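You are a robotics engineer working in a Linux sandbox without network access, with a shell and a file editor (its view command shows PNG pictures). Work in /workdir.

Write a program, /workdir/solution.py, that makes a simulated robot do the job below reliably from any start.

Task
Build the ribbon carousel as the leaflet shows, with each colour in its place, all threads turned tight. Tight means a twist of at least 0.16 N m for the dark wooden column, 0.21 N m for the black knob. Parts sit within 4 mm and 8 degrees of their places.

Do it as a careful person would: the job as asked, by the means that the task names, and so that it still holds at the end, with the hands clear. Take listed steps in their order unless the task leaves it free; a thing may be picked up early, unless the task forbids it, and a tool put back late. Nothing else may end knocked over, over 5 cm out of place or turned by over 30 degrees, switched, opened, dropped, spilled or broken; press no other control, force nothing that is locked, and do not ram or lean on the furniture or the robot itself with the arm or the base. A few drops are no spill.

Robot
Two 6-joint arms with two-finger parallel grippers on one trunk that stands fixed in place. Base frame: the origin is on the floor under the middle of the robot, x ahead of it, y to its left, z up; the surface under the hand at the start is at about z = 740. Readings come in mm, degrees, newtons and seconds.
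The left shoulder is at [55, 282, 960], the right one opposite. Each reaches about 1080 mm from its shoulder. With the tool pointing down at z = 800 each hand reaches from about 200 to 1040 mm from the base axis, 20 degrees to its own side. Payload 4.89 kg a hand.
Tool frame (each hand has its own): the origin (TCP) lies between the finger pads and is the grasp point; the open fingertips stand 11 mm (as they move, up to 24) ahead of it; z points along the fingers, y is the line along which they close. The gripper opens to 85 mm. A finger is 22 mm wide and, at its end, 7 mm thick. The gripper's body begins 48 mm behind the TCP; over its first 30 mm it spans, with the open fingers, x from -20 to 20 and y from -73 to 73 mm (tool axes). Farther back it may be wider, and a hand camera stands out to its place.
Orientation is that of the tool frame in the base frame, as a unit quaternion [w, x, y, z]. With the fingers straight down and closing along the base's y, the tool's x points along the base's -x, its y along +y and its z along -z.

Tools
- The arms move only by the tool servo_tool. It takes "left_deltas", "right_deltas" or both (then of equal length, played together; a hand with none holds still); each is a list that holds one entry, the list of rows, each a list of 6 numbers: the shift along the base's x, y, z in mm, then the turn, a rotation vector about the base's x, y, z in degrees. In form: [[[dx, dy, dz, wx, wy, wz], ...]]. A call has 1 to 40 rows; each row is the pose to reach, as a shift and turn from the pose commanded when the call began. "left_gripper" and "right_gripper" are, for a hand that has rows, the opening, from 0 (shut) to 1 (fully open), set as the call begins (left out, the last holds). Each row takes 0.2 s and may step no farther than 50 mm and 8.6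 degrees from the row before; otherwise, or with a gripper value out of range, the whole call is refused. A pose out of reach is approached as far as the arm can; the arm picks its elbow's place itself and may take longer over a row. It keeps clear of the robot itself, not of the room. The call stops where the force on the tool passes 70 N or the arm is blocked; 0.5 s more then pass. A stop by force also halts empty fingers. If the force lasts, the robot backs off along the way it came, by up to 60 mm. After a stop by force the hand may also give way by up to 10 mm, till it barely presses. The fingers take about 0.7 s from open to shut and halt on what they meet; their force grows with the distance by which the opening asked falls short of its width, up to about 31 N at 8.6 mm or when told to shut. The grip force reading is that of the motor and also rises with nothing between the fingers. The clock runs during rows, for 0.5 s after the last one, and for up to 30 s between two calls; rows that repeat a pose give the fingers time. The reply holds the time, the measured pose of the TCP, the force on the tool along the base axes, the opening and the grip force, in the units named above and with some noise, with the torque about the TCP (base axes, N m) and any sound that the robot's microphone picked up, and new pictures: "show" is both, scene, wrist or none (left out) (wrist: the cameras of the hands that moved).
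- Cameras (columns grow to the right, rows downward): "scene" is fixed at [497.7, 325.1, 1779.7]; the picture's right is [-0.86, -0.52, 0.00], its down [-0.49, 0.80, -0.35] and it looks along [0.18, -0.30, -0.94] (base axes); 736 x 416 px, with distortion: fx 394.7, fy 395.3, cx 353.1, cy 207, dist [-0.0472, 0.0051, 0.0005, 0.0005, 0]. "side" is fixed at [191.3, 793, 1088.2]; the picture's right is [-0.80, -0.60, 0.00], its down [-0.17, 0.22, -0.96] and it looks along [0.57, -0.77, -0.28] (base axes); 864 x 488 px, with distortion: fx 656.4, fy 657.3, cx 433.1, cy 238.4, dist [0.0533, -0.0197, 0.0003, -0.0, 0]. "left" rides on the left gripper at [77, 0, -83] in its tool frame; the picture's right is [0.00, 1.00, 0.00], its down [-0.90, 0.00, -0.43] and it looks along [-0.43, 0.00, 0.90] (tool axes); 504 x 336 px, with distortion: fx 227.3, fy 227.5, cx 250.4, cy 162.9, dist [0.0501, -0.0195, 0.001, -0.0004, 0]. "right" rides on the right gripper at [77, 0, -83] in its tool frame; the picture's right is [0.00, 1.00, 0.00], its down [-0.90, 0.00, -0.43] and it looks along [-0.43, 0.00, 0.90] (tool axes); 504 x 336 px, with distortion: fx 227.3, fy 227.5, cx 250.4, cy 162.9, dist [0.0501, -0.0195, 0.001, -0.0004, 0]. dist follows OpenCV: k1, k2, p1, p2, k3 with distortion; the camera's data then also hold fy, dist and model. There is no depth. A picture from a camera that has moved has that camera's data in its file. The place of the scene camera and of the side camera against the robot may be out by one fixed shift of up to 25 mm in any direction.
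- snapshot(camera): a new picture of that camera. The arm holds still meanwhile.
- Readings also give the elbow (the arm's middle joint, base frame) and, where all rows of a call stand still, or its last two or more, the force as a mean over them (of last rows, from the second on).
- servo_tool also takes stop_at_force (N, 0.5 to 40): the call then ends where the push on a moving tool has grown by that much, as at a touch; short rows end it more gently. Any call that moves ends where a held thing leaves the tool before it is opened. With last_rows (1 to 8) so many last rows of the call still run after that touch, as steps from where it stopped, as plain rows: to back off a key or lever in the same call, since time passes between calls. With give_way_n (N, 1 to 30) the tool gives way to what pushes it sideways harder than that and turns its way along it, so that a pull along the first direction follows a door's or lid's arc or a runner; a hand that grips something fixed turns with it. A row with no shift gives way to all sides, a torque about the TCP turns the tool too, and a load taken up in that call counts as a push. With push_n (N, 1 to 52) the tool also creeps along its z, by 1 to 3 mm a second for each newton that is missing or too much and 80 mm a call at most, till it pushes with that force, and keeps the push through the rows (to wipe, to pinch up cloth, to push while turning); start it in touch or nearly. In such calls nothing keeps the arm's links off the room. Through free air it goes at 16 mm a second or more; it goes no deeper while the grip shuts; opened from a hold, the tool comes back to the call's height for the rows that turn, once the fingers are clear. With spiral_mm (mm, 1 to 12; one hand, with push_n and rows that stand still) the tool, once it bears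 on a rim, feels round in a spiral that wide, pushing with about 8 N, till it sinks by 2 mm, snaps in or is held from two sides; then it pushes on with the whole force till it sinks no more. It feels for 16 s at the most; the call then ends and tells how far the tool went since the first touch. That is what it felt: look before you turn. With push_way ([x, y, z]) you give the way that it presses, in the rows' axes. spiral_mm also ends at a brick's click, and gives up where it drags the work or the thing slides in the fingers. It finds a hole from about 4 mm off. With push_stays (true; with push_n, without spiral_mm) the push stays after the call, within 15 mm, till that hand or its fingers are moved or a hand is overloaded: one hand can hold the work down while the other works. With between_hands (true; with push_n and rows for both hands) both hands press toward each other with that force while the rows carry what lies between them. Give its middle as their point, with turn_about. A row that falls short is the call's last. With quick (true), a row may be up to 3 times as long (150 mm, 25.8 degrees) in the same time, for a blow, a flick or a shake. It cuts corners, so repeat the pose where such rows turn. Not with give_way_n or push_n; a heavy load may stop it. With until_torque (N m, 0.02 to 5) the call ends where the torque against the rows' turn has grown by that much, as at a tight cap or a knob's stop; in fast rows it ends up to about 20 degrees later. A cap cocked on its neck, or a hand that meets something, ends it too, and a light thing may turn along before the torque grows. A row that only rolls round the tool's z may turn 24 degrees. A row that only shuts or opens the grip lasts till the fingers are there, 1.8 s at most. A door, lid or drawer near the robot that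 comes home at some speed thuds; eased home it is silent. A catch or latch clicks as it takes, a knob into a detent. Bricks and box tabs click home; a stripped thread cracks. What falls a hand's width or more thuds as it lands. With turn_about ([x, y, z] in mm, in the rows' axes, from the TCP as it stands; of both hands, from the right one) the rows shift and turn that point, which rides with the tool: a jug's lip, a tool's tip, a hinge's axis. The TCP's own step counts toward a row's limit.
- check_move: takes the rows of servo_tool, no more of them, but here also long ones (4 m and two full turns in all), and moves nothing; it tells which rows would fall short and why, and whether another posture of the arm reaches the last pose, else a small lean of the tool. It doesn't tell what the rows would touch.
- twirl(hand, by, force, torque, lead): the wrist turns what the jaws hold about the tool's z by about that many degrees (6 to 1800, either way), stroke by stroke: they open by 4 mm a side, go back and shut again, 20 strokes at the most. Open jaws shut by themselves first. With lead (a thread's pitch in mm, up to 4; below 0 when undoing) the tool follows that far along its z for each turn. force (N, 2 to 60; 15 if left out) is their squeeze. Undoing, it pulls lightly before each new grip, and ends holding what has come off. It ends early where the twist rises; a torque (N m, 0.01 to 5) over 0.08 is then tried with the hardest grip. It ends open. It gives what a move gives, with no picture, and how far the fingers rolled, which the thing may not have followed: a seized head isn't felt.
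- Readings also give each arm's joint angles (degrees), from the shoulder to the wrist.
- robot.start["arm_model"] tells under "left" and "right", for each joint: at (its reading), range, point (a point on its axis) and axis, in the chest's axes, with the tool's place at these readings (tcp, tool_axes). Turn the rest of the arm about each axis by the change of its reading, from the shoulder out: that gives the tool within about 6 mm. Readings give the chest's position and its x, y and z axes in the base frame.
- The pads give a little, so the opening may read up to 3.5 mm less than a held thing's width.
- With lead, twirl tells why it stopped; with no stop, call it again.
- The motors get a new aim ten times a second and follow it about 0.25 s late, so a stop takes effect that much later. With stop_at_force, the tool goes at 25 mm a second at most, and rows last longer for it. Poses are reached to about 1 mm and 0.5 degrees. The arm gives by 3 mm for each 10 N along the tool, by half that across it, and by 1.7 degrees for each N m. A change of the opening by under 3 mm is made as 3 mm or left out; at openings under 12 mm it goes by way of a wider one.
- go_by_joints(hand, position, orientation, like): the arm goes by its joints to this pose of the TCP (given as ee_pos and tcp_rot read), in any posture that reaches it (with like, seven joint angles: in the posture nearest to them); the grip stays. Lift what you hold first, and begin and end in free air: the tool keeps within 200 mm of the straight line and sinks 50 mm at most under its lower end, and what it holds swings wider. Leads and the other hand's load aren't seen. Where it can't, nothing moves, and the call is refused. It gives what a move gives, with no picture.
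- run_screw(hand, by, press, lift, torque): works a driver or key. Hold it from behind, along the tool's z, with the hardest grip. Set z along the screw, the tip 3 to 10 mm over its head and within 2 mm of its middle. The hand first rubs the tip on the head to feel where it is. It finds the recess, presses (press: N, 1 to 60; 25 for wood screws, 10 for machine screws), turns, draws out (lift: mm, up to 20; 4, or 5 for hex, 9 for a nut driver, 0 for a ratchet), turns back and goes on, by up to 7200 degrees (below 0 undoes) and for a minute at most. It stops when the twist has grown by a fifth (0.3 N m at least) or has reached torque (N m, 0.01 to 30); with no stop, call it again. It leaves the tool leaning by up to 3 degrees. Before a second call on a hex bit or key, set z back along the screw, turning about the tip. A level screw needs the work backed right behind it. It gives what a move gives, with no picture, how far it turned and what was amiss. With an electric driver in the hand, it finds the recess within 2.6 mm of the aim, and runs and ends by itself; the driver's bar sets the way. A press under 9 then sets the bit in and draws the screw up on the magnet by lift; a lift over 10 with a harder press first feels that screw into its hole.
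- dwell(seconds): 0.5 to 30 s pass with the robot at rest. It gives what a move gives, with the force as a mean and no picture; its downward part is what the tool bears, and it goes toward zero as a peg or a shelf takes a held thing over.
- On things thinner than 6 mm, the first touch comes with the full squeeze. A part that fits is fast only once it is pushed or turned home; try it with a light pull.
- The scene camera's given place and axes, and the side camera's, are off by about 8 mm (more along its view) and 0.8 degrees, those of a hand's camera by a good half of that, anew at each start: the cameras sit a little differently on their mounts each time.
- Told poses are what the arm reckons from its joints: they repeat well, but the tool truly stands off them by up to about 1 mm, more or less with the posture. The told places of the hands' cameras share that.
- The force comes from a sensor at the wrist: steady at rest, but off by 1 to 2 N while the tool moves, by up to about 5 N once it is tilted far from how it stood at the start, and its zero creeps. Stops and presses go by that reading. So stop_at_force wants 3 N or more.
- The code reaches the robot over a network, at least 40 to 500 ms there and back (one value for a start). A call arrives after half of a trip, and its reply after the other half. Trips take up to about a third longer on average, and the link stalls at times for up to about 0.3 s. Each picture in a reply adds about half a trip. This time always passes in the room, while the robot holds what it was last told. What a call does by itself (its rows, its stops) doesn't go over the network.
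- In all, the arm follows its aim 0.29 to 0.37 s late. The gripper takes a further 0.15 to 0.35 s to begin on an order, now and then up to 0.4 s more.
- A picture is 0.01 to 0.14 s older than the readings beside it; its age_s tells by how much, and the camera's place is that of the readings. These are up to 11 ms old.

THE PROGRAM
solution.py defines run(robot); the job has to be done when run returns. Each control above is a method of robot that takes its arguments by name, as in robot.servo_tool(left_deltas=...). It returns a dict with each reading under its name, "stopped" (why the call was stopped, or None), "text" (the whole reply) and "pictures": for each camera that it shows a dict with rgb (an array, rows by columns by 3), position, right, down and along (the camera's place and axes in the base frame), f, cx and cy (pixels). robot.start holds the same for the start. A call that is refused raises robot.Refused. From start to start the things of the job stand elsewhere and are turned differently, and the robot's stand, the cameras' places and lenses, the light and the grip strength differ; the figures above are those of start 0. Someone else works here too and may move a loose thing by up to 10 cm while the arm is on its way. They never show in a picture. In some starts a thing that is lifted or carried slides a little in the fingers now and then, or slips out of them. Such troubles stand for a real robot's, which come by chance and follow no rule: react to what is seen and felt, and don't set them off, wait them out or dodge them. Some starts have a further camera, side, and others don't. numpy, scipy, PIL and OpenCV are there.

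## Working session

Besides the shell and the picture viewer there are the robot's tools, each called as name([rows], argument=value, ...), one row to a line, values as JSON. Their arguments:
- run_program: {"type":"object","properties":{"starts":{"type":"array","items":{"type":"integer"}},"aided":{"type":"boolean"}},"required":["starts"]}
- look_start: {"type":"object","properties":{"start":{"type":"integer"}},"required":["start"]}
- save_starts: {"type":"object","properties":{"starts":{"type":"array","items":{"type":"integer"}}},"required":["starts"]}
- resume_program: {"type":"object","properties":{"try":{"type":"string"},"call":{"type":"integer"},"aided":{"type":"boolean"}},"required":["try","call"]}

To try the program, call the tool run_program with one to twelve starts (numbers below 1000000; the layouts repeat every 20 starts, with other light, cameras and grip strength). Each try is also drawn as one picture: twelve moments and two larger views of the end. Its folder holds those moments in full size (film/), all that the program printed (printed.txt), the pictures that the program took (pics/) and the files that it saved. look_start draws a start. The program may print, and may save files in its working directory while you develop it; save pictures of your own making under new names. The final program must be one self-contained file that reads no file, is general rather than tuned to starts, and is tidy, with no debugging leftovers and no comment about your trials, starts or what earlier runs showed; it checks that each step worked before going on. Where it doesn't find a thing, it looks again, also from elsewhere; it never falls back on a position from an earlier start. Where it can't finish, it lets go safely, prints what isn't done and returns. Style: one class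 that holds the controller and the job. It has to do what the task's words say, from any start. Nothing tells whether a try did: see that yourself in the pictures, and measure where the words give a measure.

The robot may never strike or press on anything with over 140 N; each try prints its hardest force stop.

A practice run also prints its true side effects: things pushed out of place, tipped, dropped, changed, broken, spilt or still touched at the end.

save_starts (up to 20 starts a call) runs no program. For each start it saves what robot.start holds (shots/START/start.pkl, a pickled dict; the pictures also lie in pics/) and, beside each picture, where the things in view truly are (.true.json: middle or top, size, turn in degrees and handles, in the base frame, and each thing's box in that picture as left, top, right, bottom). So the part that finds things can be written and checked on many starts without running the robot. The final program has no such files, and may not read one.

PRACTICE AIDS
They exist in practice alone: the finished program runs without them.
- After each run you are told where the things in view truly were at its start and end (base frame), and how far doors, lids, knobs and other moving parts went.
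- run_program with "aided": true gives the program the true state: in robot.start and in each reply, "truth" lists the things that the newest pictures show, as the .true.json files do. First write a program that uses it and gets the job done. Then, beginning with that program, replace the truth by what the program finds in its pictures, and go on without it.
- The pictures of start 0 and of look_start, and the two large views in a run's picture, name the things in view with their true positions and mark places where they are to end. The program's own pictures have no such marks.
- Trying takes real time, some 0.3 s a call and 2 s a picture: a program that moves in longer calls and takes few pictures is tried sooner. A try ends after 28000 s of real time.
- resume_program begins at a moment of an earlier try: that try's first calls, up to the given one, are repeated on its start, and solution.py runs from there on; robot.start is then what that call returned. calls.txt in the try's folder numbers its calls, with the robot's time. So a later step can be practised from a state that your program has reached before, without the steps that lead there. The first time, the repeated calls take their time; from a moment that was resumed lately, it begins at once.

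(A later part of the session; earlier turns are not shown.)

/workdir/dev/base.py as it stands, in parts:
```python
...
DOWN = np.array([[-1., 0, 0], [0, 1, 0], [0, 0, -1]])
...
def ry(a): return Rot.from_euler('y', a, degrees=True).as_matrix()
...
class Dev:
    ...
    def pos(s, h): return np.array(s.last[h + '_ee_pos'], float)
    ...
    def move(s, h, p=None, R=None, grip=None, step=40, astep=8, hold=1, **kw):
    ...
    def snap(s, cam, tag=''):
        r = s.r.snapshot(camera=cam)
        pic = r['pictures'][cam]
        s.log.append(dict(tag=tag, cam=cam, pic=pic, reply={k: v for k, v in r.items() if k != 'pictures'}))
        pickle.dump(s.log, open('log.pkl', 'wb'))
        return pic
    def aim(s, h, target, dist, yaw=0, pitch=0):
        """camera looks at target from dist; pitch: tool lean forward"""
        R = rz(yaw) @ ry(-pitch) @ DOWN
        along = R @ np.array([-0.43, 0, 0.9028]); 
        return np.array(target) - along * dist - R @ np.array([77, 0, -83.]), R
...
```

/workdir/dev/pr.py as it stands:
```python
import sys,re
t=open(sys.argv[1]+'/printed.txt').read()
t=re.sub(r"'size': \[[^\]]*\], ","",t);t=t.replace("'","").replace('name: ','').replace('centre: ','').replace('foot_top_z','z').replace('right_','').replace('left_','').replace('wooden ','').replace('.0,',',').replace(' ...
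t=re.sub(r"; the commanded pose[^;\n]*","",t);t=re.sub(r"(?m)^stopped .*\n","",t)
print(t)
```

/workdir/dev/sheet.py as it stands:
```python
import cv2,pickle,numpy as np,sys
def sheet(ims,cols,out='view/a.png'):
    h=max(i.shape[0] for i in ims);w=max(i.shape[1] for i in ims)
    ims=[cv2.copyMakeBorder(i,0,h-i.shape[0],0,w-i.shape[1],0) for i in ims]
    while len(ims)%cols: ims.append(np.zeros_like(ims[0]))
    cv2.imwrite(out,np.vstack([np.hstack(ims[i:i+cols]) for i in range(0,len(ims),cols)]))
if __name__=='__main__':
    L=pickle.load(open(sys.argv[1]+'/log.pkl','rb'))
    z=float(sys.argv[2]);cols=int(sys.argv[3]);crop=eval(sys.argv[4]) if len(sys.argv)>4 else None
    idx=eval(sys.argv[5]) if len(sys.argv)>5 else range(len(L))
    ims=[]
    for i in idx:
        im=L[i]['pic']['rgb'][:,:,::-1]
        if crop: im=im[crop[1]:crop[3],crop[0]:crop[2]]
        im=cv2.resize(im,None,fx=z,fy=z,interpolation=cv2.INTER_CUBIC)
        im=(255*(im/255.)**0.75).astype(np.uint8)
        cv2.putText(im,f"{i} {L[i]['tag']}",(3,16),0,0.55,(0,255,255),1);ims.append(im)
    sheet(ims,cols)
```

```bash
cd /workdir; python3 dev/pr.py runs/008_start0 | cut -c1-420 | grep -v '^\[\]' | head -55;  python3 dev/sheet.py runs/008_start0 1.4 4 "(110,40,400,336)"
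```

```text
grip | t 344.3 p [826.9, -197.3, 777.3] F [-0.4, -0.1, 2.7] T [0.02, -0.01, 0] o 26.0 g 30.6 None 
[{spindle, [676, 26, 821], yaw: -38, tilt: 0, z: [760, 882]}, {spindle, [758, 70, 821], yaw: -103, tilt: 0, z: [760, 882]}, {spindle, [678, 119, 821], yaw: -163, tilt: 0, z: [760, 882]}, {three-armed cover, [716, 70, 895], yaw: -91, tilt: 1, z: [890, 900]}, {dark column, [704, 71, 823], yaw: -98, tilt: 0, z: [760, 885]}]
down | t 356.3 p [738.7, 70.5, 904.8] F [0.9, 0.1, 0.1] T [0.05, 0.01, -0.02] o 26.0 g 30.8 stopped in row 7 (right hand): the force on the tool changed by as much as was asked
[{spindle, [676, 26, 821], yaw: -38, tilt: 0, z: [760, 882]}, {spindle, [758, 70, 821], yaw: -103, tilt: 0, z: [760, 882]}, {spindle, [679, 119, 821], yaw: -163, tilt: 0, z: [760, 882]}, {three-armed cover, [717, 71, 888], yaw: -91, tilt: 0, z: [883, 893]}, {dark column, [704, 71, 823], yaw: -98, tilt: 0, z: [760, 885]}]
spiral | time_s: 380.0; ee_pos: [739.2, 72.2, 884.7]; tcp_rot: [-0.009, 0.007, 1, -0.001]; force: [2, -2.4, 4]; mean force: [1.37, 0.79, 4.84]; wrist_torque: [-0.02, 0.11, 0.06]; opening: 26.0; finger_force: 30.7; the right tool went since the first touch: [0.7, 1.9, -0.6]
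[{spindle, [676, 26, 821], yaw: -37, tilt: 0, z: [760, 882]}, {spindle, [758, 71, 821], yaw: -103, tilt: 0, z: [760, 882]}, {spindle, [678, 119, 821], yaw: -162, tilt: 0, z: [760, 882]}, {three-armed cover, [717, 72, 869], yaw: -91, tilt: 1, z: [863, 875]}, {dark column, [704, 72, 823], yaw: -98, tilt: 0, z: [760, 885]}]
[{three-armed cover, [717, 72, 869], yaw: -91, tilt: 0, z: [864, 873]}]
grip | t 397.6 p [577.8, -397.9, 771.2] F [1.1, 0.1, 0.5] T [0.01, 0.12, 0] o 32.0 g 31.3 None 
[{dark column, [704, 72, 823], yaw: -98, tilt: 0, z: [760, 885]}, {black knob, [704, 72, 907], yaw: 91, tilt: 0, z: [894, 919]}]
down | t 413.2 p [703.8, 71.3, 912] F [-0.2, 0.3, 2.2] T [0.02, 0.03, 0] o 32.0 g 30.4 stopped in row 9 (right hand): the force on the tool changed by as much as was asked
[{black knob, [704, 71, 893], yaw: 91, tilt: 0, z: [881, 906]}]
turn | time_s: 423.9; ee_pos: [704, 71.2, 911.3]; tcp_rot: [-0.003, 0.867, 0.499, -0.001]; force: [3.2, 2.5, 0.7]; wrist_torque: [0.18, 0.29, -0.02]; opening: 32.0; finger_force: 30.7
[{carousel foot, [704, 71, 758], yaw: -92, tilt: 0, z: [740, 776]}, {black knob, [704, 71, 892], yaw: -149, tilt: 0, z: [880, 905]}]
turn | time_s: 435.7; ee_pos: [703.5, 70.5, 910.8]; tcp_rot: [0.003, 0.866, 0.5, 0]; force: [1.3, -1.8, 1.5]; wrist_torque: [-0.11, -0.06, 0.02]; opening: 32.0; finger_force: 30.7
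[{carousel foot, [704, 70, 758], yaw: -92, tilt: 0, z: [740, 776]}, {black knob, [704, 71, 891], yaw: -29, tilt: 0, z: [879, 904]}]
turn | time_s: 447.7; ee_pos: [704, 71, 910.1]; tcp_rot: [0.001, 0.866, 0.5, 0.001]; force: [0.6, 0.8, 0.6]; wrist_torque: [-0.1, 0.07, 0.02]; opening: 32.0; finger_force: 30.4
[{carousel foot, [704, 70, 758], yaw: -92, tilt: 0, z: [740, 776]}, {black knob, [704, 70, 891], yaw: 91, tilt: 0, z: [878, 903]}]
turn | time_s: 460.0; ee_pos: [703.8, 70.6, 909.5]; tcp_rot: [-0.002, 0.866, 0.5, -0.002]; force: [0.3, 0.2, 1.4]; wrist_torque: [-0.03, -0.03, 0.02]; opening: 32.0; finger_force: 30.7
[{carousel foot, [704, 70, 758], yaw: -92, tilt: 0, z: [740, 776]}, {black knob, [704, 70, 890], yaw: -150, tilt: 0, z: [877, 902]}]
turn | time_s: 473.8; ee_pos: [703.8, 70.4, 908.2]; tcp_rot: [0.003, 0.866, 0.499, 0.001]; force: [0.7, -0.1, 1.2]; wrist_torque: [-0.09, 0.04, 0.02]; opening: 32.0; finger_force: 31.2
[{carousel foot, [704, 70, 758], yaw: -92, tilt: 0, z: [740, 776]}, {black knob, [704, 71, 889], yaw: -30, tilt: 0, z: [876, 901]}]
turn | time_s: 485.6; ee_pos: [703.9, 70.5, 907.4]; tcp_rot: [0.001, 0.866, 0.5, 0]; force: [-0.2, 0.5, 1.3]; wrist_torque: [-0.1, -0.02, 0.02]; opening: 32.0; finger_force: 30.3
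[{carousel foot, [704, 70, 758], yaw: -92, tilt: 0, z: [740, 776]}, {black knob, [704, 71, 888], yaw: 90, tilt: 0, z: [876, 901]}]
turn | time_s: 498.6; ee_pos: [704, 70.8, 906.9]; tcp_rot: [0.002, 0.866, 0.501, 0]; force: [-0.1, -0.2, 1]; wrist_torque: [0.04, -0.01, 0.02]; opening: 32.0; finger_force: 30.8
[{carousel foot, [704, 70, 758], yaw: -92, tilt: 0, z: [740, 776]}, {black knob, [704, 70, 887], yaw: -150, tilt: 0, z: [875, 900]}]
turn | time_s: 511.2; ee_pos: [703.8, 70.7, 906.1]; tcp_rot: [0, 0.867, 0.499, 0]; force: [-0.1, 0.8, 1.9]; wrist_torque: [-0.09, 0.03, 0.02]; opening: 32.0; finger_force: 30.8
[{carousel foot, [704, 70, 758], yaw: -92, tilt: 0, z: [740, 776]}, {black knob, [704, 70, 886], yaw: -30, tilt: 0, z: [874, 899]}]
turn | t 513.3 p [703.8, 70.7, 906.1] F [0.2, 0.9, 0.9] T [-0.1, 0.05, 0.02] o 32.0 g 30.3 None 
[{carousel foot, [704, 70, 758], yaw: -92, tilt: 0, z: [740, 776]}, {black knob, [704, 70, 886], yaw: -31, tilt: 0, z: [874, 899]}]
turn | t 514.8 p [703.8, 70.7, 906] F [-0.4, 1, 1.2] T [-0.11, -0.06, 0.03] o 32.0 g 31.0 None 
[{carousel foot, [704, 70, 758], yaw: -92, tilt: 0, z: [740, 776]}, {black knob, [704, 70, 886], yaw: -33, tilt: 0, z: [874, 899]}]
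turn | t 516.4 p [703.8, 70.7, 906] F [0.1, 0.3, 1.3] T [-0.01, 0.01, 0.02] o 32.0 g 31.2 None 
[{carousel foot, [704, 70, 758], yaw: -92, tilt: 0, z: [740, 776]}, {black knob, [704, 70, 886], yaw: -34, tilt: 0, z: [874, 899]}]
turn | t 517.9 p [703.8, 70.7, 906] F [-0.3, 0.5, 0.9] T [-0.05, -0.07, 0.03] o 32.0 g 31.0 None 
[{carousel foot, [704, 70, 758], yaw: -92, tilt: 0, z: [740, 776]}, {black knob, [704, 70, 886], yaw: -36, tilt: 0, z: [874, 899]}]
turn | t 519.4 p [703.8, 70.7, 906] F [-0.3, 0.5, 0.9] T [-0.04, -0.09, 0.02] o 32.0 g 31.1 None 
[{carousel foot, [704, 70, 758], yaw: -92, tilt: 0, z: [740, 776]}, {black knob, [704, 70, 886], yaw: -37, tilt: 0, z: [874, 899]}]
turn | t 521.0 p [703.8, 70.7, 906] F [0, 0.9, 0.9] T [-0.11, -0.01, 0.01] o 32.0 g 30.5 None 
[{carousel foot, [704, 70, 758], yaw: -92, tilt: 0, z: [740, 776]}, {black knob, [704, 70, 886], yaw: -39, tilt: 0, z: [874, 899]}]
turn | t 522.5 p [703.8, 70.7, 906] F [-0.1, 1.4, 0.2] T [-0.17, -0.03, 0.03] o 32.0 g 30.7 None 
[{carousel foot, [704, 70, 758], yaw: -92, tilt: 0, z: [740, 776]}, {black knob, [704, 70, 886], yaw: -40, tilt: 0, z: [874, 899]}]
turn | t 524.1 p [703.8, 70.7, 906] F [0.2, 0.7, 0.3] T [-0.08, 0, 0.03] o 32.0 g 30.5 None 
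[{carousel foot, [704, 70, 758], yaw: -92, tilt: 0, z: [740, 776]}, {black knob, [704, 70, 886], yaw: -42, tilt: 0, z: [874, 899]}]
```

View /workdir/view/a.png

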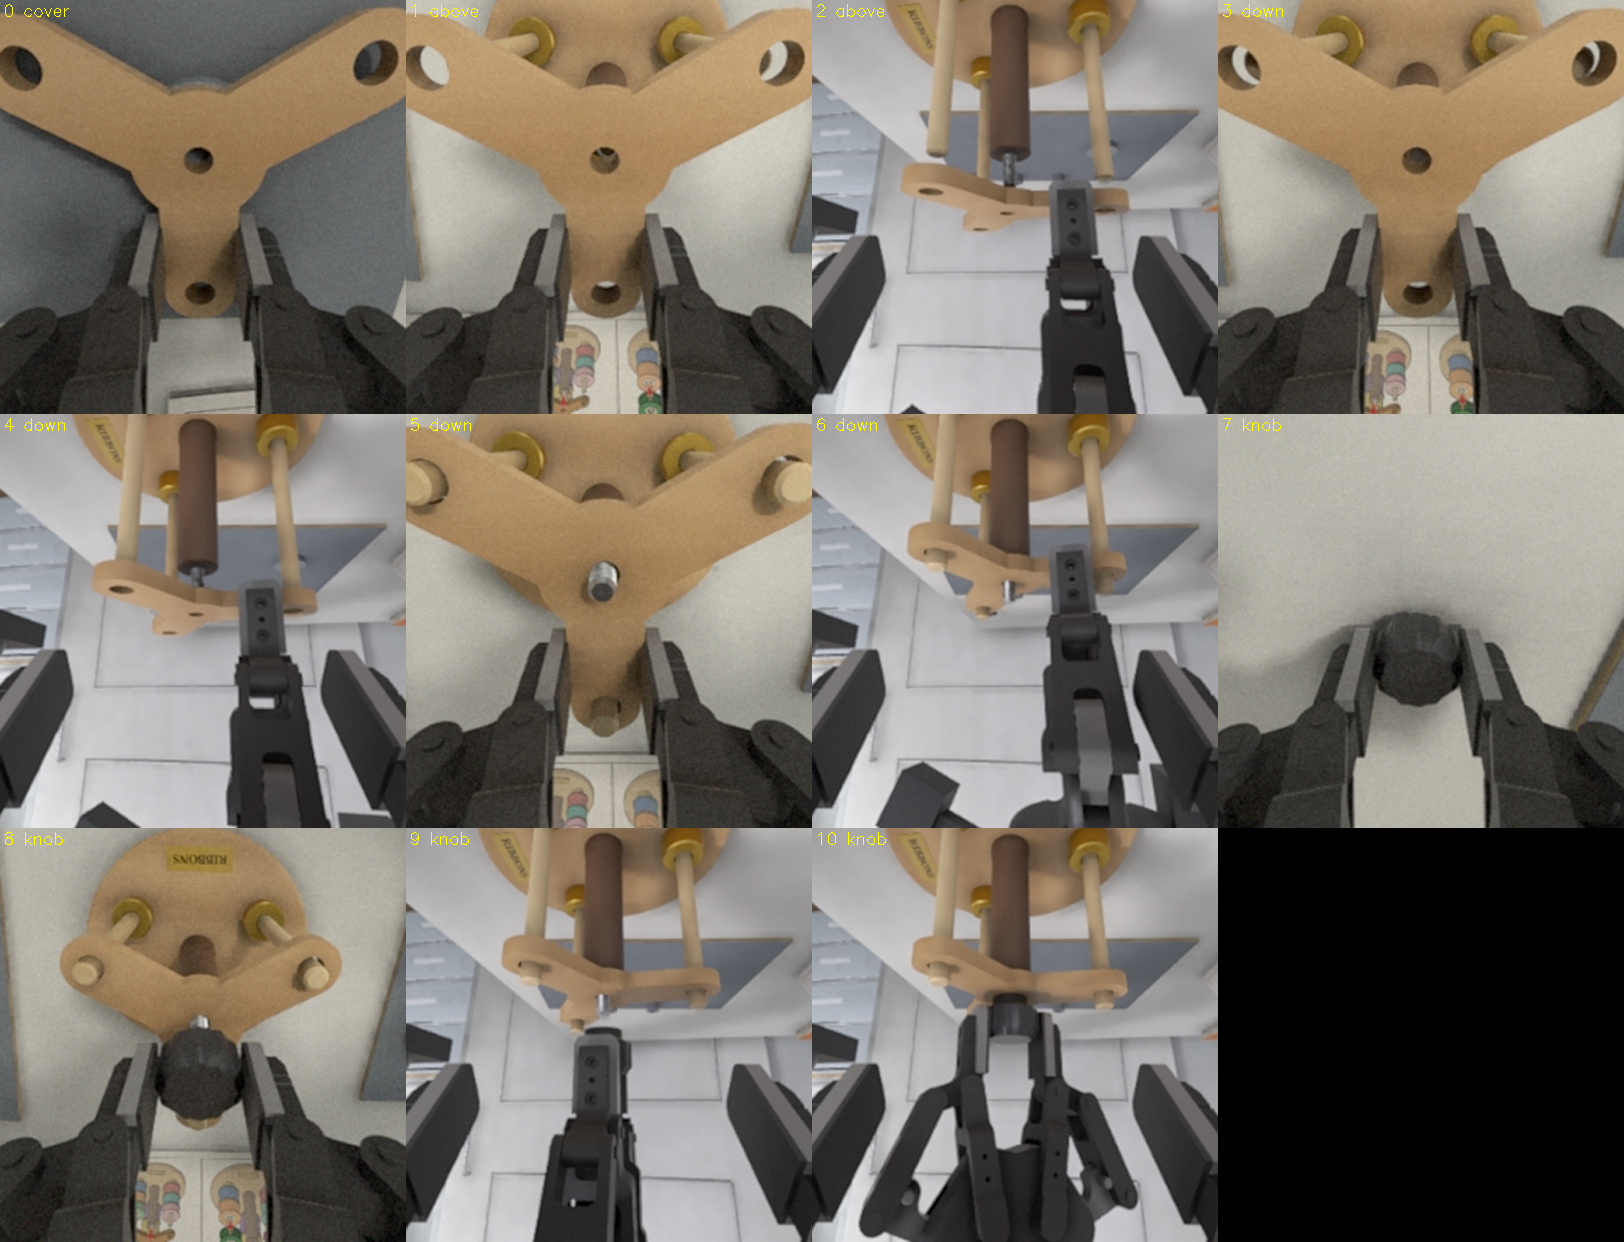

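```bash
cd /workdir; cat > dev/e7.py <<'E'
def run(robot):
    d = Dev(robot)
    T = {}
    def note():
        for t in d.log[-1]['reply']['truth']:
            if t['name'] != 'wooden spindle': T[t['name']] = t
            else: T[('s', t['centre'][0])] = t
    def go(h, p, R, tag, grip=None):
        if d.pos(h)[2] < 945 and np.linalg.norm(d.pos(h)[:2] - p[:2]) > 30 and tag != 'calib':
            d.move(h, [*d.pos(h)[:2], 950], hold=0, step=48)
        d.move(h, p, R, grip=grip, step=48, astep=8.4); d.snap(h, tag); note()
    for h, pts in (('left', ((650, 280), (820, 380))), ('right', ((650, -230), (820, -300)))):
        for x, y in pts: go(h, np.array([x, y, 1060.]), ry(15) @ DOWN, 'survey')
    foot = np.array(T['carousel foot']['centre']) + [0, 0, 8]
    for h in ('right', 'left'):
        s = 1 if h == 'left' else -1
        for yaw, pitch, dist in ((0, -20, 260), (-90, -5, 220), (0, 10, 230), (90, -5, 220), (30, -25, 180)):
            go(h, *d.aim(h, foot, dist, yaw, pitch), 'calib')
        d.move(h, [*d.pos(h)[:2], 960], DOWN, hold=0, step=48)
        for k, t in list(T.items()):
            n = t['name']
            if (h == 'left' and n.endswith('spool') and (t['tilt'] or n[:3] in ('yel', 'blu', 'pin'))) or (h == 'right' and any(w in n for w in ('spindle', 'column', 'cover', 'knob'))):
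                z = t['foot_top_z'][1] + (50 if 'spindle' in n or 'column' in n else 65)
                if h == 'right' and z < 900: z = 915
                p = np.array([*t['centre'][:2], z], float)
                if h == 'right': d.move(h, p, DOWN, grip=0.75, step=48); d.snap(h, n)
                else:
                    d.move(h, [*p[:2], max(z, 860)], DOWN, grip=0.75, step=48); d.snap(h, n)
        d.move(h, [600, s * 330, 1040], DOWN, hold=0, step=48)
E
cat dev/base.py dev/e7.py > solution.py
```

```text
(no output)
```

run_program(starts=[20,21,22,23,24,25,26,27,28,29,30,31], aided=true)

```text
start 20: the program ran to its end; ended at 80 s after 54 calls; force stops 0; side effects: none; picture: runs/009_start20/film.png
truly, at the start (base frame, mm): carousel foot middle [711.0, 71.0, 758.0], turned -91.0 degrees; wooden spindle middle [579.0, -282.0, 807.0], turned -100.0 degrees; wooden spindle middle [653.0, -294.0, 807.0], turned -100.0 degrees; wooden spindle middle [727.0, -307.0, 807.0], turned -100.0 degrees; purple ribbon spool middle [637.0, 382.0, 767.0], turned -96.0 degrees; yellow ribbon spool middle [665.0, 467.0, 765.0], turned -40.0 degrees; red ribbon spool middle [705.0, 283.0, 761.0], turned -90.0 degrees; teal ribbon spool middle [529.0, 375.0, 758.0], turned -135.0 degrees; pink ribbon spool middle [780.0, 290.0, 756.0], turned -53.0 degrees; blue ribbon spool middle [742.0, 451.0, 761.0], turned -8.0 degrees; orange ribbon spool middle [810.0, 365.0, 760.0], turned -90.0 degrees; green ribbon spool middle [586.0, 232.0, 755.0], turned -35.0 degrees; three-armed cover middle [806.0, -193.0, 760.0], turned -100.0 degrees; dark wooden column middle [652.0, -213.0, 808.0], turned -100.0 degrees; black knob middle [578.0,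 -398.0, 752.0], turned 91.0 degrees; carousel parts board middle [712.0, -213.0, 751.0], turned -100.0 degrees
truly, at the end (base frame, mm): carousel foot middle [711.0, 71.0, 758.0], turned -91.0 degrees; wooden spindle middle [579.0, -282.0, 807.0], turned -100.0 degrees; wooden spindle middle [653.0, -294.0, 807.0], turned -100.0 degrees; wooden spindle middle [727.0, -307.0, 807.0], turned -100.0 degrees; purple ribbon spool middle [637.0, 382.0, 767.0], turned -96.0 degrees; yellow ribbon spool middle [665.0, 467.0, 765.0], turned -40.0 degrees; red ribbon spool middle [705.0, 283.0, 761.0], turned -90.0 degrees; teal ribbon spool middle [529.0, 375.0, 758.0], turned -135.0 degrees; pink ribbon spool middle [780.0, 290.0, 756.0], turned -53.0 degrees; blue ribbon spool middle [742.0, 451.0, 761.0], turned -8.0 degrees; orange ribbon spool middle [810.0, 365.0, 760.0], turned -90.0 degrees; green ribbon spool middle [586.0, 232.0, 755.0], turned -35.0 degrees; three-armed cover middle [806.0, -193.0, 760.0], turned -100.0 degrees; dark wooden column middle [652.0, -213.0, 808.0], turned -100.0 degrees; black knob middle [578.0, -398.0, 752.0], turned 91.0 degrees; ribbon spool board middle [705.0, 365.0, 743.0], turned -90.0 degrees
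truly, parts that move: closet door slides from 0 (shut) to 880 (open) mm: 880 at the start, 880 to 880 on the way, 880 at the end

start 21: the program ran to its end; ended at 68 s after 52 calls; force stops 0; side effects: none; picture: runs/009_start21/film.png
truly, at the start (base frame, mm): carousel foot middle [702.0, -10.0, 758.0], turned -135.0 degrees; wooden spindle middle [592.0, -378.0, 807.0], turned -91.0 degrees; wooden spindle middle [667.0, -379.0, 807.0], turned -91.0 degrees; wooden spindle middle [741.0, -381.0, 807.0], turned -91.0 degrees; purple ribbon spool middle [533.0, 214.0, 766.0], turned 129.0 degrees; yellow ribbon spool middle [658.0, 328.0, 765.0], turned -1.0 degrees; red ribbon spool middle [707.0, 237.0, 761.0], turned -92.0 degrees; teal ribbon spool middle [576.0, 400.0, 760.0], turned -120.0 degrees; pink ribbon spool middle [657.0, 401.0, 756.0], turned -106.0 degrees; blue ribbon spool middle [734.0, 349.0, 761.0], turned 148.0 degrees; orange ribbon spool middle [788.0, 246.0, 760.0], turned -113.0 degrees; green ribbon spool middle [638.0, 240.0, 756.0], turned 163.0 degrees; three-armed cover middle [803.0, -257.0, 760.0], turned -91.0 degrees; dark wooden column middle [653.0, -299.0, 808.0], turned -91.0 degrees; black knob middle [564.0, -194.0, 758.0], turned -178.0 degrees; carousel parts board middle [713.0, -290.0, 751.0], turned -91.0 degrees
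truly, at the end (base frame, mm): carousel foot middle [702.0, -10.0, 758.0], turned -135.0 degrees; wooden spindle middle [592.0, -378.0, 807.0], turned -91.0 degrees; wooden spindle middle [667.0, -379.0, 807.0], turned -91.0 degrees; wooden spindle middle [741.0, -381.0, 807.0], turned -91.0 degrees; purple ribbon spool middle [533.0, 214.0, 766.0], turned 129.0 degrees; yellow ribbon spool middle [658.0, 328.0, 765.0], turned -1.0 degrees; red ribbon spool middle [707.0, 237.0, 761.0], turned -92.0 degrees; teal ribbon spool middle [576.0, 400.0, 760.0], turned -120.0 degrees; pink ribbon spool middle [657.0, 401.0, 756.0], turned -106.0 degrees; blue ribbon spool middle [734.0, 349.0, 761.0], turned 148.0 degrees; orange ribbon spool middle [788.0, 246.0, 760.0], turned -113.0 degrees; green ribbon spool middle [638.0, 240.0, 756.0], turned 163.0 degrees; three-armed cover middle [803.0, -257.0, 760.0], turned -91.0 degrees; dark wooden column middle [653.0, -299.0, 808.0], turned -91.0 degrees; black knob middle [564.0, -194.0, 758.0], turned -178.0 degrees; ribbon spool board middle [710.0, 319.0, 743.0], turned -92.0 degrees

start 22: the program ran to its end; ended at 71 s after 54 calls; force stops 0; side effects: none; picture: runs/009_start22/film.png
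truly, at the start (base frame, mm): carousel foot middle [663.0, -1.0, 758.0], turned 87.0 degrees; wooden spindle middle [542.0, -350.0, 807.0], turned -94.0 degrees; wooden spindle middle [617.0, -355.0, 807.0], turned -94.0 degrees; wooden spindle middle [692.0, -361.0, 807.0], turned -94.0 degrees; purple ribbon spool middle [564.0, 313.0, 767.0], turned 28.0 degrees; yellow ribbon spool middle [738.0, 278.0, 765.0], turned 75.0 degrees; red ribbon spool middle [644.0, 297.0, 761.0], turned -28.0 degrees; teal ribbon spool middle [481.0, 412.0, 758.0], turned 117.0 degrees; pink ribbon spool middle [629.0, 462.0, 756.0], turned -80.0 degrees; blue ribbon spool middle [655.0, 365.0, 761.0], turned -90.0 degrees; orange ribbon spool middle [760.0, 365.0, 760.0], turned -90.0 degrees; green ribbon spool middle [539.0, 235.0, 755.0], turned -177.0 degrees; three-armed cover middle [759.0, -240.0, 760.0], turned -94.0 degrees; dark wooden column middle [608.0, -274.0, 808.0], turned -94.0 degrees; black knob middle [655.0, -284.0, 758.0], turned 142.0 degrees; carousel parts board middle [668.0, -269.0, 751.0], turned -94.0 degrees
truly, at the end (base frame, mm): carousel foot middle [663.0, -1.0, 758.0], turned 87.0 degrees; wooden spindle middle [542.0, -350.0, 807.0], turned -94.0 degrees; wooden spindle middle [617.0, -355.0, 807.0], turned -94.0 degrees; wooden spindle middle [692.0, -361.0, 807.0], turned -94.0 degrees; purple ribbon spool middle [564.0, 313.0, 767.0], turned 28.0 degrees; yellow ribbon spool middle [738.0, 278.0, 765.0], turned 75.0 degrees; red ribbon spool middle [644.0, 297.0, 761.0], turned -28.0 degrees; teal ribbon spool middle [481.0, 412.0, 758.0], turned 117.0 degrees; pink ribbon spool middle [629.0, 462.0, 756.0], turned -80.0 degrees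; blue ribbon spool middle [655.0, 365.0, 761.0], turned -90.0 degrees; orange ribbon spool middle [760.0, 365.0, 760.0], turned -90.0 degrees; green ribbon spool middle [539.0, 235.0, 755.0], turned -177.0 degrees; three-armed cover middle [759.0, -240.0, 760.0], turned -94.0 degrees; dark wooden column middle [608.0, -274.0, 808.0], turned -94.0 degrees; black knob middle [655.0, -284.0, 758.0], turned 142.0 degrees; ribbon spool board middle [655.0, 365.0, 743.0], turned -90.0 degrees

start 23: the program ran to its end; ended at 72 s after 50 calls; force stops 0; side effects: none; picture: runs/009_start23/film.png
truly, at the start (base frame, mm): carousel foot middle [602.0, 80.0, 758.0], turned -32.0 degrees; wooden spindle middle [535.0, -355.0, 807.0], turned -90.0 degrees; wooden spindle middle [610.0, -355.0, 807.0], turned -90.0 degrees; wooden spindle middle [685.0, -355.0, 807.0], turned -90.0 degrees; purple ribbon spool middle [550.0, 364.0, 767.0], turned -89.0 degrees; yellow ribbon spool middle [692.0, 431.0, 765.0], turned 88.0 degrees; red ribbon spool middle [754.0, 301.0, 761.0], turned -74.0 degrees; teal ribbon spool middle [548.0, 446.0, 760.0], turned -89.0 degrees; pink ribbon spool middle [625.0, 468.0, 756.0], turned 90.0 degrees; blue ribbon spool middle [671.0, 321.0, 761.0], turned 151.0 degrees; orange ribbon spool middle [763.0, 381.0, 760.0], turned 180.0 degrees; green ribbon spool middle [538.0, 266.0, 756.0], turned 62.0 degrees; three-armed cover middle [744.0, -230.0, 760.0], turned -90.0 degrees; dark wooden column middle [595.0, -275.0, 808.0], turned -90.0 degrees; black knob middle [539.0, -127.0, 755.0], turned -165.0 degrees; ribbon spool board middle [655.0, 366.0, 743.0], turned -89.0 degrees
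truly, at the end (base frame, mm): carousel foot middle [602.0, 80.0, 758.0], turned -32.0 degrees; wooden spindle middle [535.0, -355.0, 807.0], turned -90.0 degrees; wooden spindle middle [610.0, -355.0, 807.0], turned -90.0 degrees; wooden spindle middle [685.0, -355.0, 807.0], turned -90.0 degrees; purple ribbon spool middle [550.0, 364.0, 767.0], turned -89.0 degrees; yellow ribbon spool middle [692.0, 431.0, 765.0], turned 88.0 degrees; red ribbon spool middle [754.0, 301.0, 761.0], turned -74.0 degrees; teal ribbon spool middle [548.0, 446.0, 760.0], turned -89.0 degrees; pink ribbon spool middle [625.0, 468.0, 756.0], turned 90.0 degrees; blue ribbon spool middle [671.0, 321.0, 761.0], turned 151.0 degrees; orange ribbon spool middle [763.0, 381.0, 760.0], turned 180.0 degrees; green ribbon spool middle [538.0, 266.0, 756.0], turned 62.0 degrees; three-armed cover middle [744.0, -230.0, 760.0], turned -90.0 degrees; dark wooden column middle [595.0, -275.0, 808.0], turned -90.0 degrees; black knob middle [539.0, -127.0, 755.0], turned -165.0 degrees; ribbon spool board middle [655.0, 366.0, 743.0], turned -89.0 degrees

start 24: the program ran to its end; ended at 82 s after 52 calls; force stops 0; side effects: none; picture: runs/009_start24/film.png
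truly, at the start (base frame, mm): carousel foot middle [651.0, 14.0, 758.0], turned 34.0 degrees; wooden spindle middle [587.0, -342.0, 807.0], turned -91.0 degrees; wooden spindle middle [662.0, -343.0, 807.0], turned -91.0 degrees; wooden spindle middle [737.0, -344.0, 807.0], turned -91.0 degrees; purple ribbon spool middle [623.0, 272.0, 767.0], turned -22.0 degrees; yellow ribbon spool middle [807.0, 422.0, 765.0], turned -13.0 degrees; red ribbon spool middle [701.0, 289.0, 761.0], turned -88.0 degrees; teal ribbon spool middle [574.0, 481.0, 760.0], turned 72.0 degrees; pink ribbon spool middle [657.0, 462.0, 756.0], turned 137.0 degrees; blue ribbon spool middle [698.0, 371.0, 761.0], turned -88.0 degrees; orange ribbon spool middle [769.0, 349.0, 760.0], turned -179.0 degrees; green ribbon spool middle [529.0, 312.0, 755.0], turned 98.0 degrees; three-armed cover middle [798.0, -220.0, 760.0], turned -91.0 degrees; dark wooden column middle [649.0, -262.0, 808.0], turned -91.0 degrees; black knob middle [798.0, -321.0, 758.0], turned 129.0 degrees; carousel parts board middle [709.0, -253.0, 751.0], turned -91.0 degrees
truly, at the end (base frame, mm): carousel foot middle [651.0, 14.0, 758.0], turned 34.0 degrees; wooden spindle middle [587.0, -342.0, 807.0], turned -91.0 degrees; wooden spindle middle [662.0, -343.0, 807.0], turned -91.0 degrees; wooden spindle middle [737.0, -344.0, 807.0], turned -91.0 degrees; purple ribbon spool middle [623.0, 272.0, 767.0], turned -22.0 degrees; yellow ribbon spool middle [807.0, 422.0, 765.0], turned -13.0 degrees; red ribbon spool middle [701.0, 289.0, 761.0], turned -88.0 degrees; teal ribbon spool middle [574.0, 481.0, 760.0], turned 72.0 degrees; pink ribbon spool middle [657.0, 462.0, 756.0], turned 137.0 degrees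; blue ribbon spool middle [698.0, 371.0, 761.0], turned -88.0 degrees; orange ribbon spool middle [769.0, 349.0, 760.0], turned -179.0 degrees; green ribbon spool middle [529.0, 312.0, 755.0], turned 98.0 degrees; three-armed cover middle [798.0, -220.0, 760.0], turned -91.0 degrees; dark wooden column middle [649.0, -262.0, 808.0], turned -91.0 degrees; black knob middle [798.0, -321.0, 758.0], turned 129.0 degrees; ribbon spool board middle [698.0, 371.0, 743.0], turned -88.0 degrees

start 25: the program ran to its end; ended at 73 s after 50 calls; force stops 0; side effects: none; picture: runs/009_start25/film.png
truly, at the start (base frame, mm): carousel foot middle [651.0, 91.0, 758.0], turned -59.0 degrees; wooden spindle middle [539.0, -307.0, 807.0], turned -84.0 degrees; wooden spindle middle [613.0, -299.0, 807.0], turned -84.0 degrees; wooden spindle middle [688.0, -291.0, 807.0], turned -84.0 degrees; purple ribbon spool middle [533.0, 350.0, 767.0], turned 94.0 degrees; yellow ribbon spool middle [766.0, 500.0, 765.0], turned -84.0 degrees; red ribbon spool middle [679.0, 325.0, 761.0], turned -84.0 degrees; teal ribbon spool middle [500.0, 493.0, 760.0], turned -173.0 degrees; pink ribbon spool middle [628.0, 429.0, 756.0], turned -83.0 degrees; blue ribbon spool middle [707.0, 420.0, 761.0], turned 106.0 degrees; orange ribbon spool middle [747.0, 356.0, 760.0], turned 104.0 degrees; green ribbon spool middle [609.0, 322.0, 756.0], turned 142.0 degrees; three-armed cover middle [734.0, -161.0, 760.0], turned -84.0 degrees; dark wooden column middle [590.0, -221.0, 808.0], turned -84.0 degrees; black knob middle [529.0, -226.0, 758.0], turned 147.0 degrees; carousel parts board middle [649.0, -205.0, 751.0], turned -84.0 degrees
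truly, at the end (base frame, mm): carousel foot middle [651.0, 91.0, 758.0], turned -59.0 degrees; wooden spindle middle [539.0, -307.0, 807.0], turned -84.0 degrees; wooden spindle middle [613.0, -299.0, 807.0], turned -84.0 degrees; wooden spindle middle [688.0, -291.0, 807.0], turned -84.0 degrees; purple ribbon spool middle [533.0, 350.0, 767.0], turned 94.0 degrees; yellow ribbon spool middle [766.0, 500.0, 765.0], turned -84.0 degrees; red ribbon spool middle [679.0, 325.0, 761.0], turned -84.0 degrees; teal ribbon spool middle [500.0, 493.0, 760.0], turned -173.0 degrees; pink ribbon spool middle [628.0, 429.0, 756.0], turned -83.0 degrees; blue ribbon spool middle [707.0, 420.0, 761.0], turned 106.0 degrees; orange ribbon spool middle [747.0, 356.0, 760.0], turned 104.0 degrees; green ribbon spool middle [609.0, 322.0, 756.0], turned 142.0 degrees; three-armed cover middle [734.0, -161.0, 760.0], turned -84.0 degrees; dark wooden column middle [590.0, -221.0, 808.0], turned -84.0 degrees; black knob middle [529.0, -226.0, 758.0], turned 147.0 degrees; closet door middle [527.0, -616.0, 1056.0], slid to 880.0 (shut 0.0, open 880.0)
truly, parts that move: closet door slides from 0 (shut) to 880 (open) mm: 880 at the start, 880 to 880 on the way, 880 at the end

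start 26: the program ran to its end; ended at 65 s after 56 calls; force stops 0; side effects: none; picture: runs/009_start26/film.png
truly, at the start (base frame, mm): carousel foot middle [791.0, -35.0, 758.0], turned -1.0 degrees; wooden spindle middle [622.0, -423.0, 807.0], turned -101.0 degrees; wooden spindle middle [695.0, -437.0, 807.0], turned -101.0 degrees; wooden spindle middle [769.0, -452.0, 807.0], turned -101.0 degrees; purple ribbon spool middle [926.0, 334.0, 766.0], turned -82.0 degrees; yellow ribbon spool middle [831.0, 325.0, 765.0], turned 14.0 degrees; red ribbon spool middle [711.0, 203.0, 761.0], turned 87.0 degrees; teal ribbon spool middle [683.0, 397.0, 759.0], turned 180.0 degrees; pink ribbon spool middle [755.0, 347.0, 756.0], turned -90.0 degrees; blue ribbon spool middle [755.0, 265.0, 761.0], turned -90.0 degrees; orange ribbon spool middle [840.0, 243.0, 760.0], turned 54.0 degrees; green ribbon spool middle [592.0, 136.0, 755.0], turned 70.0 degrees; three-armed cover middle [851.0, -340.0, 760.0], turned -101.0 degrees; dark wooden column middle [696.0, -356.0, 808.0], turned -101.0 degrees; black knob middle [717.0, -230.0, 758.0], turned 177.0 degrees; ribbon spool board middle [755.0, 265.0, 743.0], turned -90.0 degrees
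truly, at the end (base frame, mm): carousel foot middle [791.0, -35.0, 758.0], turned -1.0 degrees; wooden spindle middle [622.0, -423.0, 807.0], turned -101.0 degrees; wooden spindle middle [695.0, -437.0, 807.0], turned -101.0 degrees; wooden spindle middle [769.0, -452.0, 807.0], turned -101.0 degrees; purple ribbon spool middle [926.0, 334.0, 766.0], turned -82.0 degrees; yellow ribbon spool middle [831.0, 325.0, 765.0], turned 14.0 degrees; red ribbon spool middle [711.0, 203.0, 761.0], turned 87.0 degrees; teal ribbon spool middle [683.0, 397.0, 759.0], turned 180.0 degrees; pink ribbon spool middle [755.0, 347.0, 756.0], turned -90.0 degrees; blue ribbon spool middle [755.0, 265.0, 761.0], turned -90.0 degrees; orange ribbon spool middle [840.0, 243.0, 760.0], turned 54.0 degrees; green ribbon spool middle [592.0, 136.0, 755.0], turned 70.0 degrees; three-armed cover middle [851.0, -340.0, 760.0], turned -101.0 degrees; dark wooden column middle [696.0, -356.0, 808.0], turned -101.0 degrees; black knob middle [717.0, -230.0, 758.0], turned 177.0 degrees; carousel parts board middle [757.0, -358.0, 751.0], turned -101.0 degrees

start 27: the program ran to its end; ended at 77 s after 52 calls; force stops 0; side effects: none; picture: runs/009_start27/film.png
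truly, at the start (base frame, mm): carousel foot middle [712.0, -48.0, 758.0], turned 22.0 degrees; wooden spindle middle [534.0, -406.0, 807.0], turned -88.0 degrees; wooden spindle middle [609.0, -403.0, 807.0], turned -88.0 degrees; wooden spindle middle [684.0, -400.0, 807.0], turned -88.0 degrees; purple ribbon spool middle [570.0, 307.0, 767.0], turned -21.0 degrees; yellow ribbon spool middle [755.0, 408.0, 765.0], turned -86.0 degrees; red ribbon spool middle [684.0, 244.0, 761.0], turned 154.0 degrees; teal ribbon spool middle [477.0, 380.0, 758.0], turned 75.0 degrees; pink ribbon spool middle [662.0, 414.0, 756.0], turned -132.0 degrees; blue ribbon spool middle [662.0, 337.0, 761.0], turned -91.0 degrees; orange ribbon spool middle [766.0, 268.0, 760.0], turned 11.0 degrees; green ribbon spool middle [586.0, 205.0, 756.0], turned -106.0 degrees; three-armed cover middle [738.0, -273.0, 760.0], turned -88.0 degrees; dark wooden column middle [591.0, -324.0, 808.0], turned -88.0 degrees; black knob middle [464.0, -451.0, 756.0], turned -59.0 degrees; carousel parts board middle [650.0, -311.0, 751.0], turned -88.0 degrees
truly, at the end (base frame, mm): carousel foot middle [712.0, -48.0, 758.0], turned 22.0 degrees; wooden spindle middle [534.0, -406.0, 807.0], turned -88.0 degrees; wooden spindle middle [609.0, -403.0, 807.0], turned -88.0 degrees; wooden spindle middle [684.0, -400.0, 807.0], turned -88.0 degrees; purple ribbon spool middle [570.0, 307.0, 767.0], turned -21.0 degrees; yellow ribbon spool middle [755.0, 408.0, 765.0], turned -86.0 degrees; red ribbon spool middle [684.0, 244.0, 761.0], turned 154.0 degrees; teal ribbon spool middle [477.0, 380.0, 758.0], turned 75.0 degrees; pink ribbon spool middle [662.0, 414.0, 756.0], turned -132.0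 degrees; blue ribbon spool middle [662.0, 337.0, 761.0], turned -91.0 degrees; orange ribbon spool middle [766.0, 268.0, 760.0], turned 11.0 degrees; green ribbon spool middle [586.0, 205.0, 756.0], turned -106.0 degrees; three-armed cover middle [738.0, -273.0, 760.0], turned -88.0 degrees; dark wooden column middle [591.0, -324.0, 808.0], turned -88.0 degrees; black knob middle [464.0, -451.0, 756.0], turned -59.0 degrees; carousel parts board middle [650.0, -311.0, 751.0], turned -88.0 degrees

start 28: the program ran to its end; ended at 61 s after 52 calls; force stops 0; side effects: none; picture: runs/009_start28/film.png
truly, at the start (base frame, mm): carousel foot middle [776.0, 83.0, 758.0], turned -93.0 degrees; wooden spindle middle [639.0, -288.0, 807.0], turned -92.0 degrees; wooden spindle middle [714.0, -290.0, 807.0], turned -92.0 degrees; wooden spindle middle [789.0, -293.0, 807.0], turned -92.0 degrees; purple ribbon spool middle [647.0, 374.0, 767.0], turned 59.0 degrees; yellow ribbon spool middle [840.0, 505.0, 765.0], turned -97.0 degrees; red ribbon spool middle [739.0, 327.0, 761.0], turned -98.0 degrees; teal ribbon spool middle [656.0, 474.0, 760.0], turned -79.0 degrees; pink ribbon spool middle [735.0, 508.0, 756.0], turned -61.0 degrees; blue ribbon spool middle [746.0, 413.0, 761.0], turned -88.0 degrees; orange ribbon spool middle [828.0, 389.0, 760.0], turned -24.0 degrees; green ribbon spool middle [651.0, 278.0, 755.0], turned -122.0 degrees; three-armed cover middle [851.0, -169.0, 760.0], turned -92.0 degrees; dark wooden column middle [701.0, -210.0, 808.0], turned -92.0 degrees; black knob middle [853.0, -302.0, 758.0], turned 26.0 degrees; ribbon spool board middle [746.0, 413.0, 743.0], turned -88.0 degrees
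truly, at the end (base frame, mm): carousel foot middle [776.0, 83.0, 758.0], turned -93.0 degrees; wooden spindle middle [639.0, -288.0, 807.0], turned -92.0 degrees; wooden spindle middle [714.0, -290.0, 807.0], turned -92.0 degrees; wooden spindle middle [789.0, -293.0, 807.0], turned -92.0 degrees; purple ribbon spool middle [647.0, 374.0, 767.0], turned 59.0 degrees; yellow ribbon spool middle [840.0, 505.0, 765.0], turned -97.0 degrees; red ribbon spool middle [739.0, 327.0, 761.0], turned -98.0 degrees; teal ribbon spool middle [656.0, 474.0, 760.0], turned -79.0 degrees; pink ribbon spool middle [735.0, 508.0, 756.0], turned -61.0 degrees; blue ribbon spool middle [746.0, 413.0, 761.0], turned -88.0 degrees; orange ribbon spool middle [828.0, 389.0, 760.0], turned -24.0 degrees; green ribbon spool middle [651.0, 278.0, 755.0], turned -122.0 degrees; three-armed cover middle [851.0, -169.0, 760.0], turned -92.0 degrees; dark wooden column middle [701.0, -210.0, 808.0], turned -92.0 degrees; black knob middle [853.0, -302.0, 758.0], turned 26.0 degrees; closet door middle [627.0, -616.0, 1056.0], slid to 880.0 (shut 0.0, open 880.0)
truly, parts that move: closet door slides from 0 (shut) to 880 (open) mm: 880 at the start, 880 to 880 on the way, 880 at the end

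start 29: the program ran to its end; ended at 78 s after 52 calls; force stops 0; side effects: none; picture: runs/009_start29/film.png
truly, at the start (base frame, mm): carousel foot middle [553.0, 93.0, 758.0], turned 16.0 degrees; wooden spindle middle [506.0, -314.0, 807.0], turned -78.0 degrees; wooden spindle middle [579.0, -299.0, 807.0], turned -78.0 degrees; wooden spindle middle [653.0, -283.0, 807.0], turned -78.0 degrees; purple ribbon spool middle [463.0, 492.0, 767.0], turned -105.0 degrees; yellow ribbon spool middle [710.0, 521.0, 765.0], turned -94.0 degrees; red ribbon spool middle [605.0, 333.0, 761.0], turned -90.0 degrees; teal ribbon spool middle [430.0, 416.0, 758.0], turned 164.0 degrees; pink ribbon spool middle [710.0, 326.0, 756.0], turned -3.0 degrees; blue ribbon spool middle [605.0, 415.0, 761.0], turned -90.0 degrees; orange ribbon spool middle [706.0, 452.0, 760.0], turned -176.0 degrees; green ribbon spool middle [461.0, 326.0, 756.0], turned 83.0 degrees; three-armed cover middle [684.0, -149.0, 760.0], turned -78.0 degrees; dark wooden column middle [548.0, -224.0, 808.0], turned -78.0 degrees; black knob middle [475.0, -244.0, 758.0], turned 155.0 degrees; carousel parts board middle [605.0, -201.0, 751.0], turned -78.0 degrees
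truly, at the end (base frame, mm): carousel foot middle [553.0, 93.0, 758.0], turned 16.0 degrees; wooden spindle middle [506.0, -314.0, 807.0], turned -78.0 degrees; wooden spindle middle [579.0, -299.0, 807.0], turned -78.0 degrees; wooden spindle middle [653.0, -283.0, 807.0], turned -78.0 degrees; purple ribbon spool middle [463.0, 492.0, 767.0], turned -105.0 degrees; yellow ribbon spool middle [710.0, 521.0, 765.0], turned -94.0 degrees; red ribbon spool middle [605.0, 333.0, 761.0], turned -90.0 degrees; teal ribbon spool middle [430.0, 416.0, 758.0], turned 164.0 degrees; pink ribbon spool middle [710.0, 326.0, 756.0], turned -3.0 degrees; blue ribbon spool middle [605.0, 415.0, 761.0], turned -90.0 degrees; orange ribbon spool middle [706.0, 452.0, 760.0], turned -176.0 degrees; green ribbon spool middle [461.0, 326.0, 756.0], turned 83.0 degrees; three-armed cover middle [684.0, -149.0, 760.0], turned -78.0 degrees; dark wooden column middle [548.0, -224.0, 808.0], turned -78.0 degrees; black knob middle [475.0, -244.0, 758.0], turned 155.0 degrees; ribbon spool board middle [605.0, 415.0, 743.0], turned -90.0 degrees
truly, parts that move: closet door slides from 0 (shut) to 880 (open) mm: 880 at the start, 880 to 880 on the way, 880 at the end

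start 30: the program ran to its end; ended at 68 s after 52 calls; force stops 0; side effects: none; picture: runs/009_start30/film.png
truly, at the start (base frame, mm): carousel foot middle [733.0, -63.0, 758.0], turned 16.0 degrees; wooden spindle middle [535.0, -405.0, 807.0], turned -90.0 degrees; wooden spindle middle [610.0, -405.0, 807.0], turned -90.0 degrees; wooden spindle middle [685.0, -405.0, 807.0], turned -90.0 degrees; purple ribbon spool middle [717.0, 452.0, 765.0], turned -96.0 degrees; yellow ribbon spool middle [761.0, 238.0, 765.0], turned 84.0 degrees; red ribbon spool middle [655.0, 233.0, 761.0], turned -90.0 degrees; teal ribbon spool middle [493.0, 362.0, 760.0], turned 172.0 degrees; pink ribbon spool middle [636.0, 403.0, 756.0], turned -117.0 degrees; blue ribbon spool middle [618.0, 315.0, 761.0], turned -11.0 degrees; orange ribbon spool middle [722.0, 317.0, 760.0], turned 22.0 degrees; green ribbon spool middle [505.0, 193.0, 756.0], turned 123.0 degrees; three-armed cover middle [744.0, -280.0, 760.0], turned -90.0 degrees; dark wooden column middle [595.0, -325.0, 808.0], turned -90.0 degrees; black knob middle [623.0, -247.0, 758.0], turned 97.0 degrees; ribbon spool board middle [655.0, 315.0, 743.0], turned -90.0 degrees
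truly, at the end (base frame, mm): carousel foot middle [733.0, -63.0, 758.0], turned 16.0 degrees; wooden spindle middle [535.0, -405.0, 807.0], turned -90.0 degrees; wooden spindle middle [610.0, -405.0, 807.0], turned -90.0 degrees; wooden spindle middle [685.0, -405.0, 807.0], turned -90.0 degrees; purple ribbon spool middle [717.0, 452.0, 765.0], turned -96.0 degrees; yellow ribbon spool middle [761.0, 238.0, 765.0], turned 84.0 degrees; red ribbon spool middle [655.0, 233.0, 761.0], turned -90.0 degrees; teal ribbon spool middle [493.0, 362.0, 760.0], turned 172.0 degrees; pink ribbon spool middle [636.0, 403.0, 756.0], turned -117.0 degrees; blue ribbon spool middle [618.0, 315.0, 761.0], turned -11.0 degrees; orange ribbon spool middle [722.0, 317.0, 760.0], turned 22.0 degrees; green ribbon spool middle [505.0, 193.0, 756.0], turned 123.0 degrees; three-armed cover middle [744.0, -280.0, 760.0], turned -90.0 degrees; dark wooden column middle [595.0, -325.0, 808.0], turned -90.0 degrees; black knob middle [623.0, -247.0, 758.0], turned 97.0 degrees; carousel parts board middle [655.0, -315.0, 751.0], turned -90.0 degrees
truly, parts that move: closet door slides from 0 (shut) to 880 (open) mm: 880 at the start, 880 to 880 on the way, 880 at the end

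start 31: the program ran to its end; ended at 70 s after 50 calls; force stops 0; side effects: none; picture: runs/009_start31/film.png
truly, at the start (base frame, mm): carousel foot middle [678.0, 82.0, 758.0], turned -110.0 degrees; wooden spindle middle [585.0, -305.0, 807.0], turned -90.0 degrees; wooden spindle middle [660.0, -305.0, 807.0], turned -90.0 degrees; wooden spindle middle [735.0, -305.0, 807.0], turned -90.0 degrees; purple ribbon spool middle [565.0, 328.0, 767.0], turned -39.0 degrees; yellow ribbon spool middle [745.0, 511.0, 765.0], turned 28.0 degrees; red ribbon spool middle [664.0, 335.0, 761.0], turned -168.0 degrees; teal ribbon spool middle [572.0, 531.0, 760.0], turned 7.0 degrees; pink ribbon spool middle [803.0, 345.0, 756.0], turned 52.0 degrees; blue ribbon spool middle [716.0, 418.0, 761.0], turned -141.0 degrees; orange ribbon spool middle [788.0, 433.0, 760.0], turned 179.0 degrees; green ribbon spool middle [654.0, 532.0, 756.0], turned 31.0 degrees; three-armed cover middle [794.0, -180.0, 760.0], turned -90.0 degrees; dark wooden column middle [645.0, -225.0, 808.0], turned -90.0 degrees; black knob middle [576.0, -64.0, 755.0], turned -167.0 degrees; ribbon spool board middle [701.0, 418.0, 743.0], turned -92.0 degrees
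truly, at the end (base frame, mm): carousel foot middle [678.0, 82.0, 758.0], turned -110.0 degrees; wooden spindle middle [585.0, -305.0, 807.0], turned -90.0 degrees; wooden spindle middle [660.0, -305.0, 807.0], turned -90.0 degrees; wooden spindle middle [735.0, -305.0, 807.0], turned -90.0 degrees; purple ribbon spool middle [565.0, 328.0, 767.0], turned -39.0 degrees; yellow ribbon spool middle [745.0, 511.0, 765.0], turned 28.0 degrees; red ribbon spool middle [664.0, 335.0, 761.0], turned -168.0 degrees; teal ribbon spool middle [572.0, 531.0, 760.0], turned 7.0 degrees; pink ribbon spool middle [803.0, 345.0, 756.0], turned 52.0 degrees; blue ribbon spool middle [716.0, 418.0, 761.0], turned -141.0 degrees; orange ribbon spool middle [788.0, 433.0, 760.0], turned 179.0 degrees; green ribbon spool middle [654.0, 532.0, 756.0], turned 31.0 degrees; three-armed cover middle [794.0, -180.0, 760.0], turned -90.0 degrees; dark wooden column middle [645.0, -225.0, 808.0], turned -90.0 degrees; black knob middle [576.0, -64.0, 755.0], turned -167.0 degrees; closet door middle [577.0, -616.0, 1056.0], slid to 880.0 (shut 0.0, open 880.0)
truly, parts that move: closet door slides from 0 (shut) to 880 (open) mm: 880 at the start, 880 to 880 on the way, 880 at the end
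```

```bash
ls /workdir/runs
```

```text
002_start7
003_start0
004_start0
005_start0
006_start0
007_start0
008_start0
009_start20
009_start21
009_start22
009_start23
009_start24
009_start25
009_start26
009_start27
009_start28
009_start29
009_start30
009_start31
```

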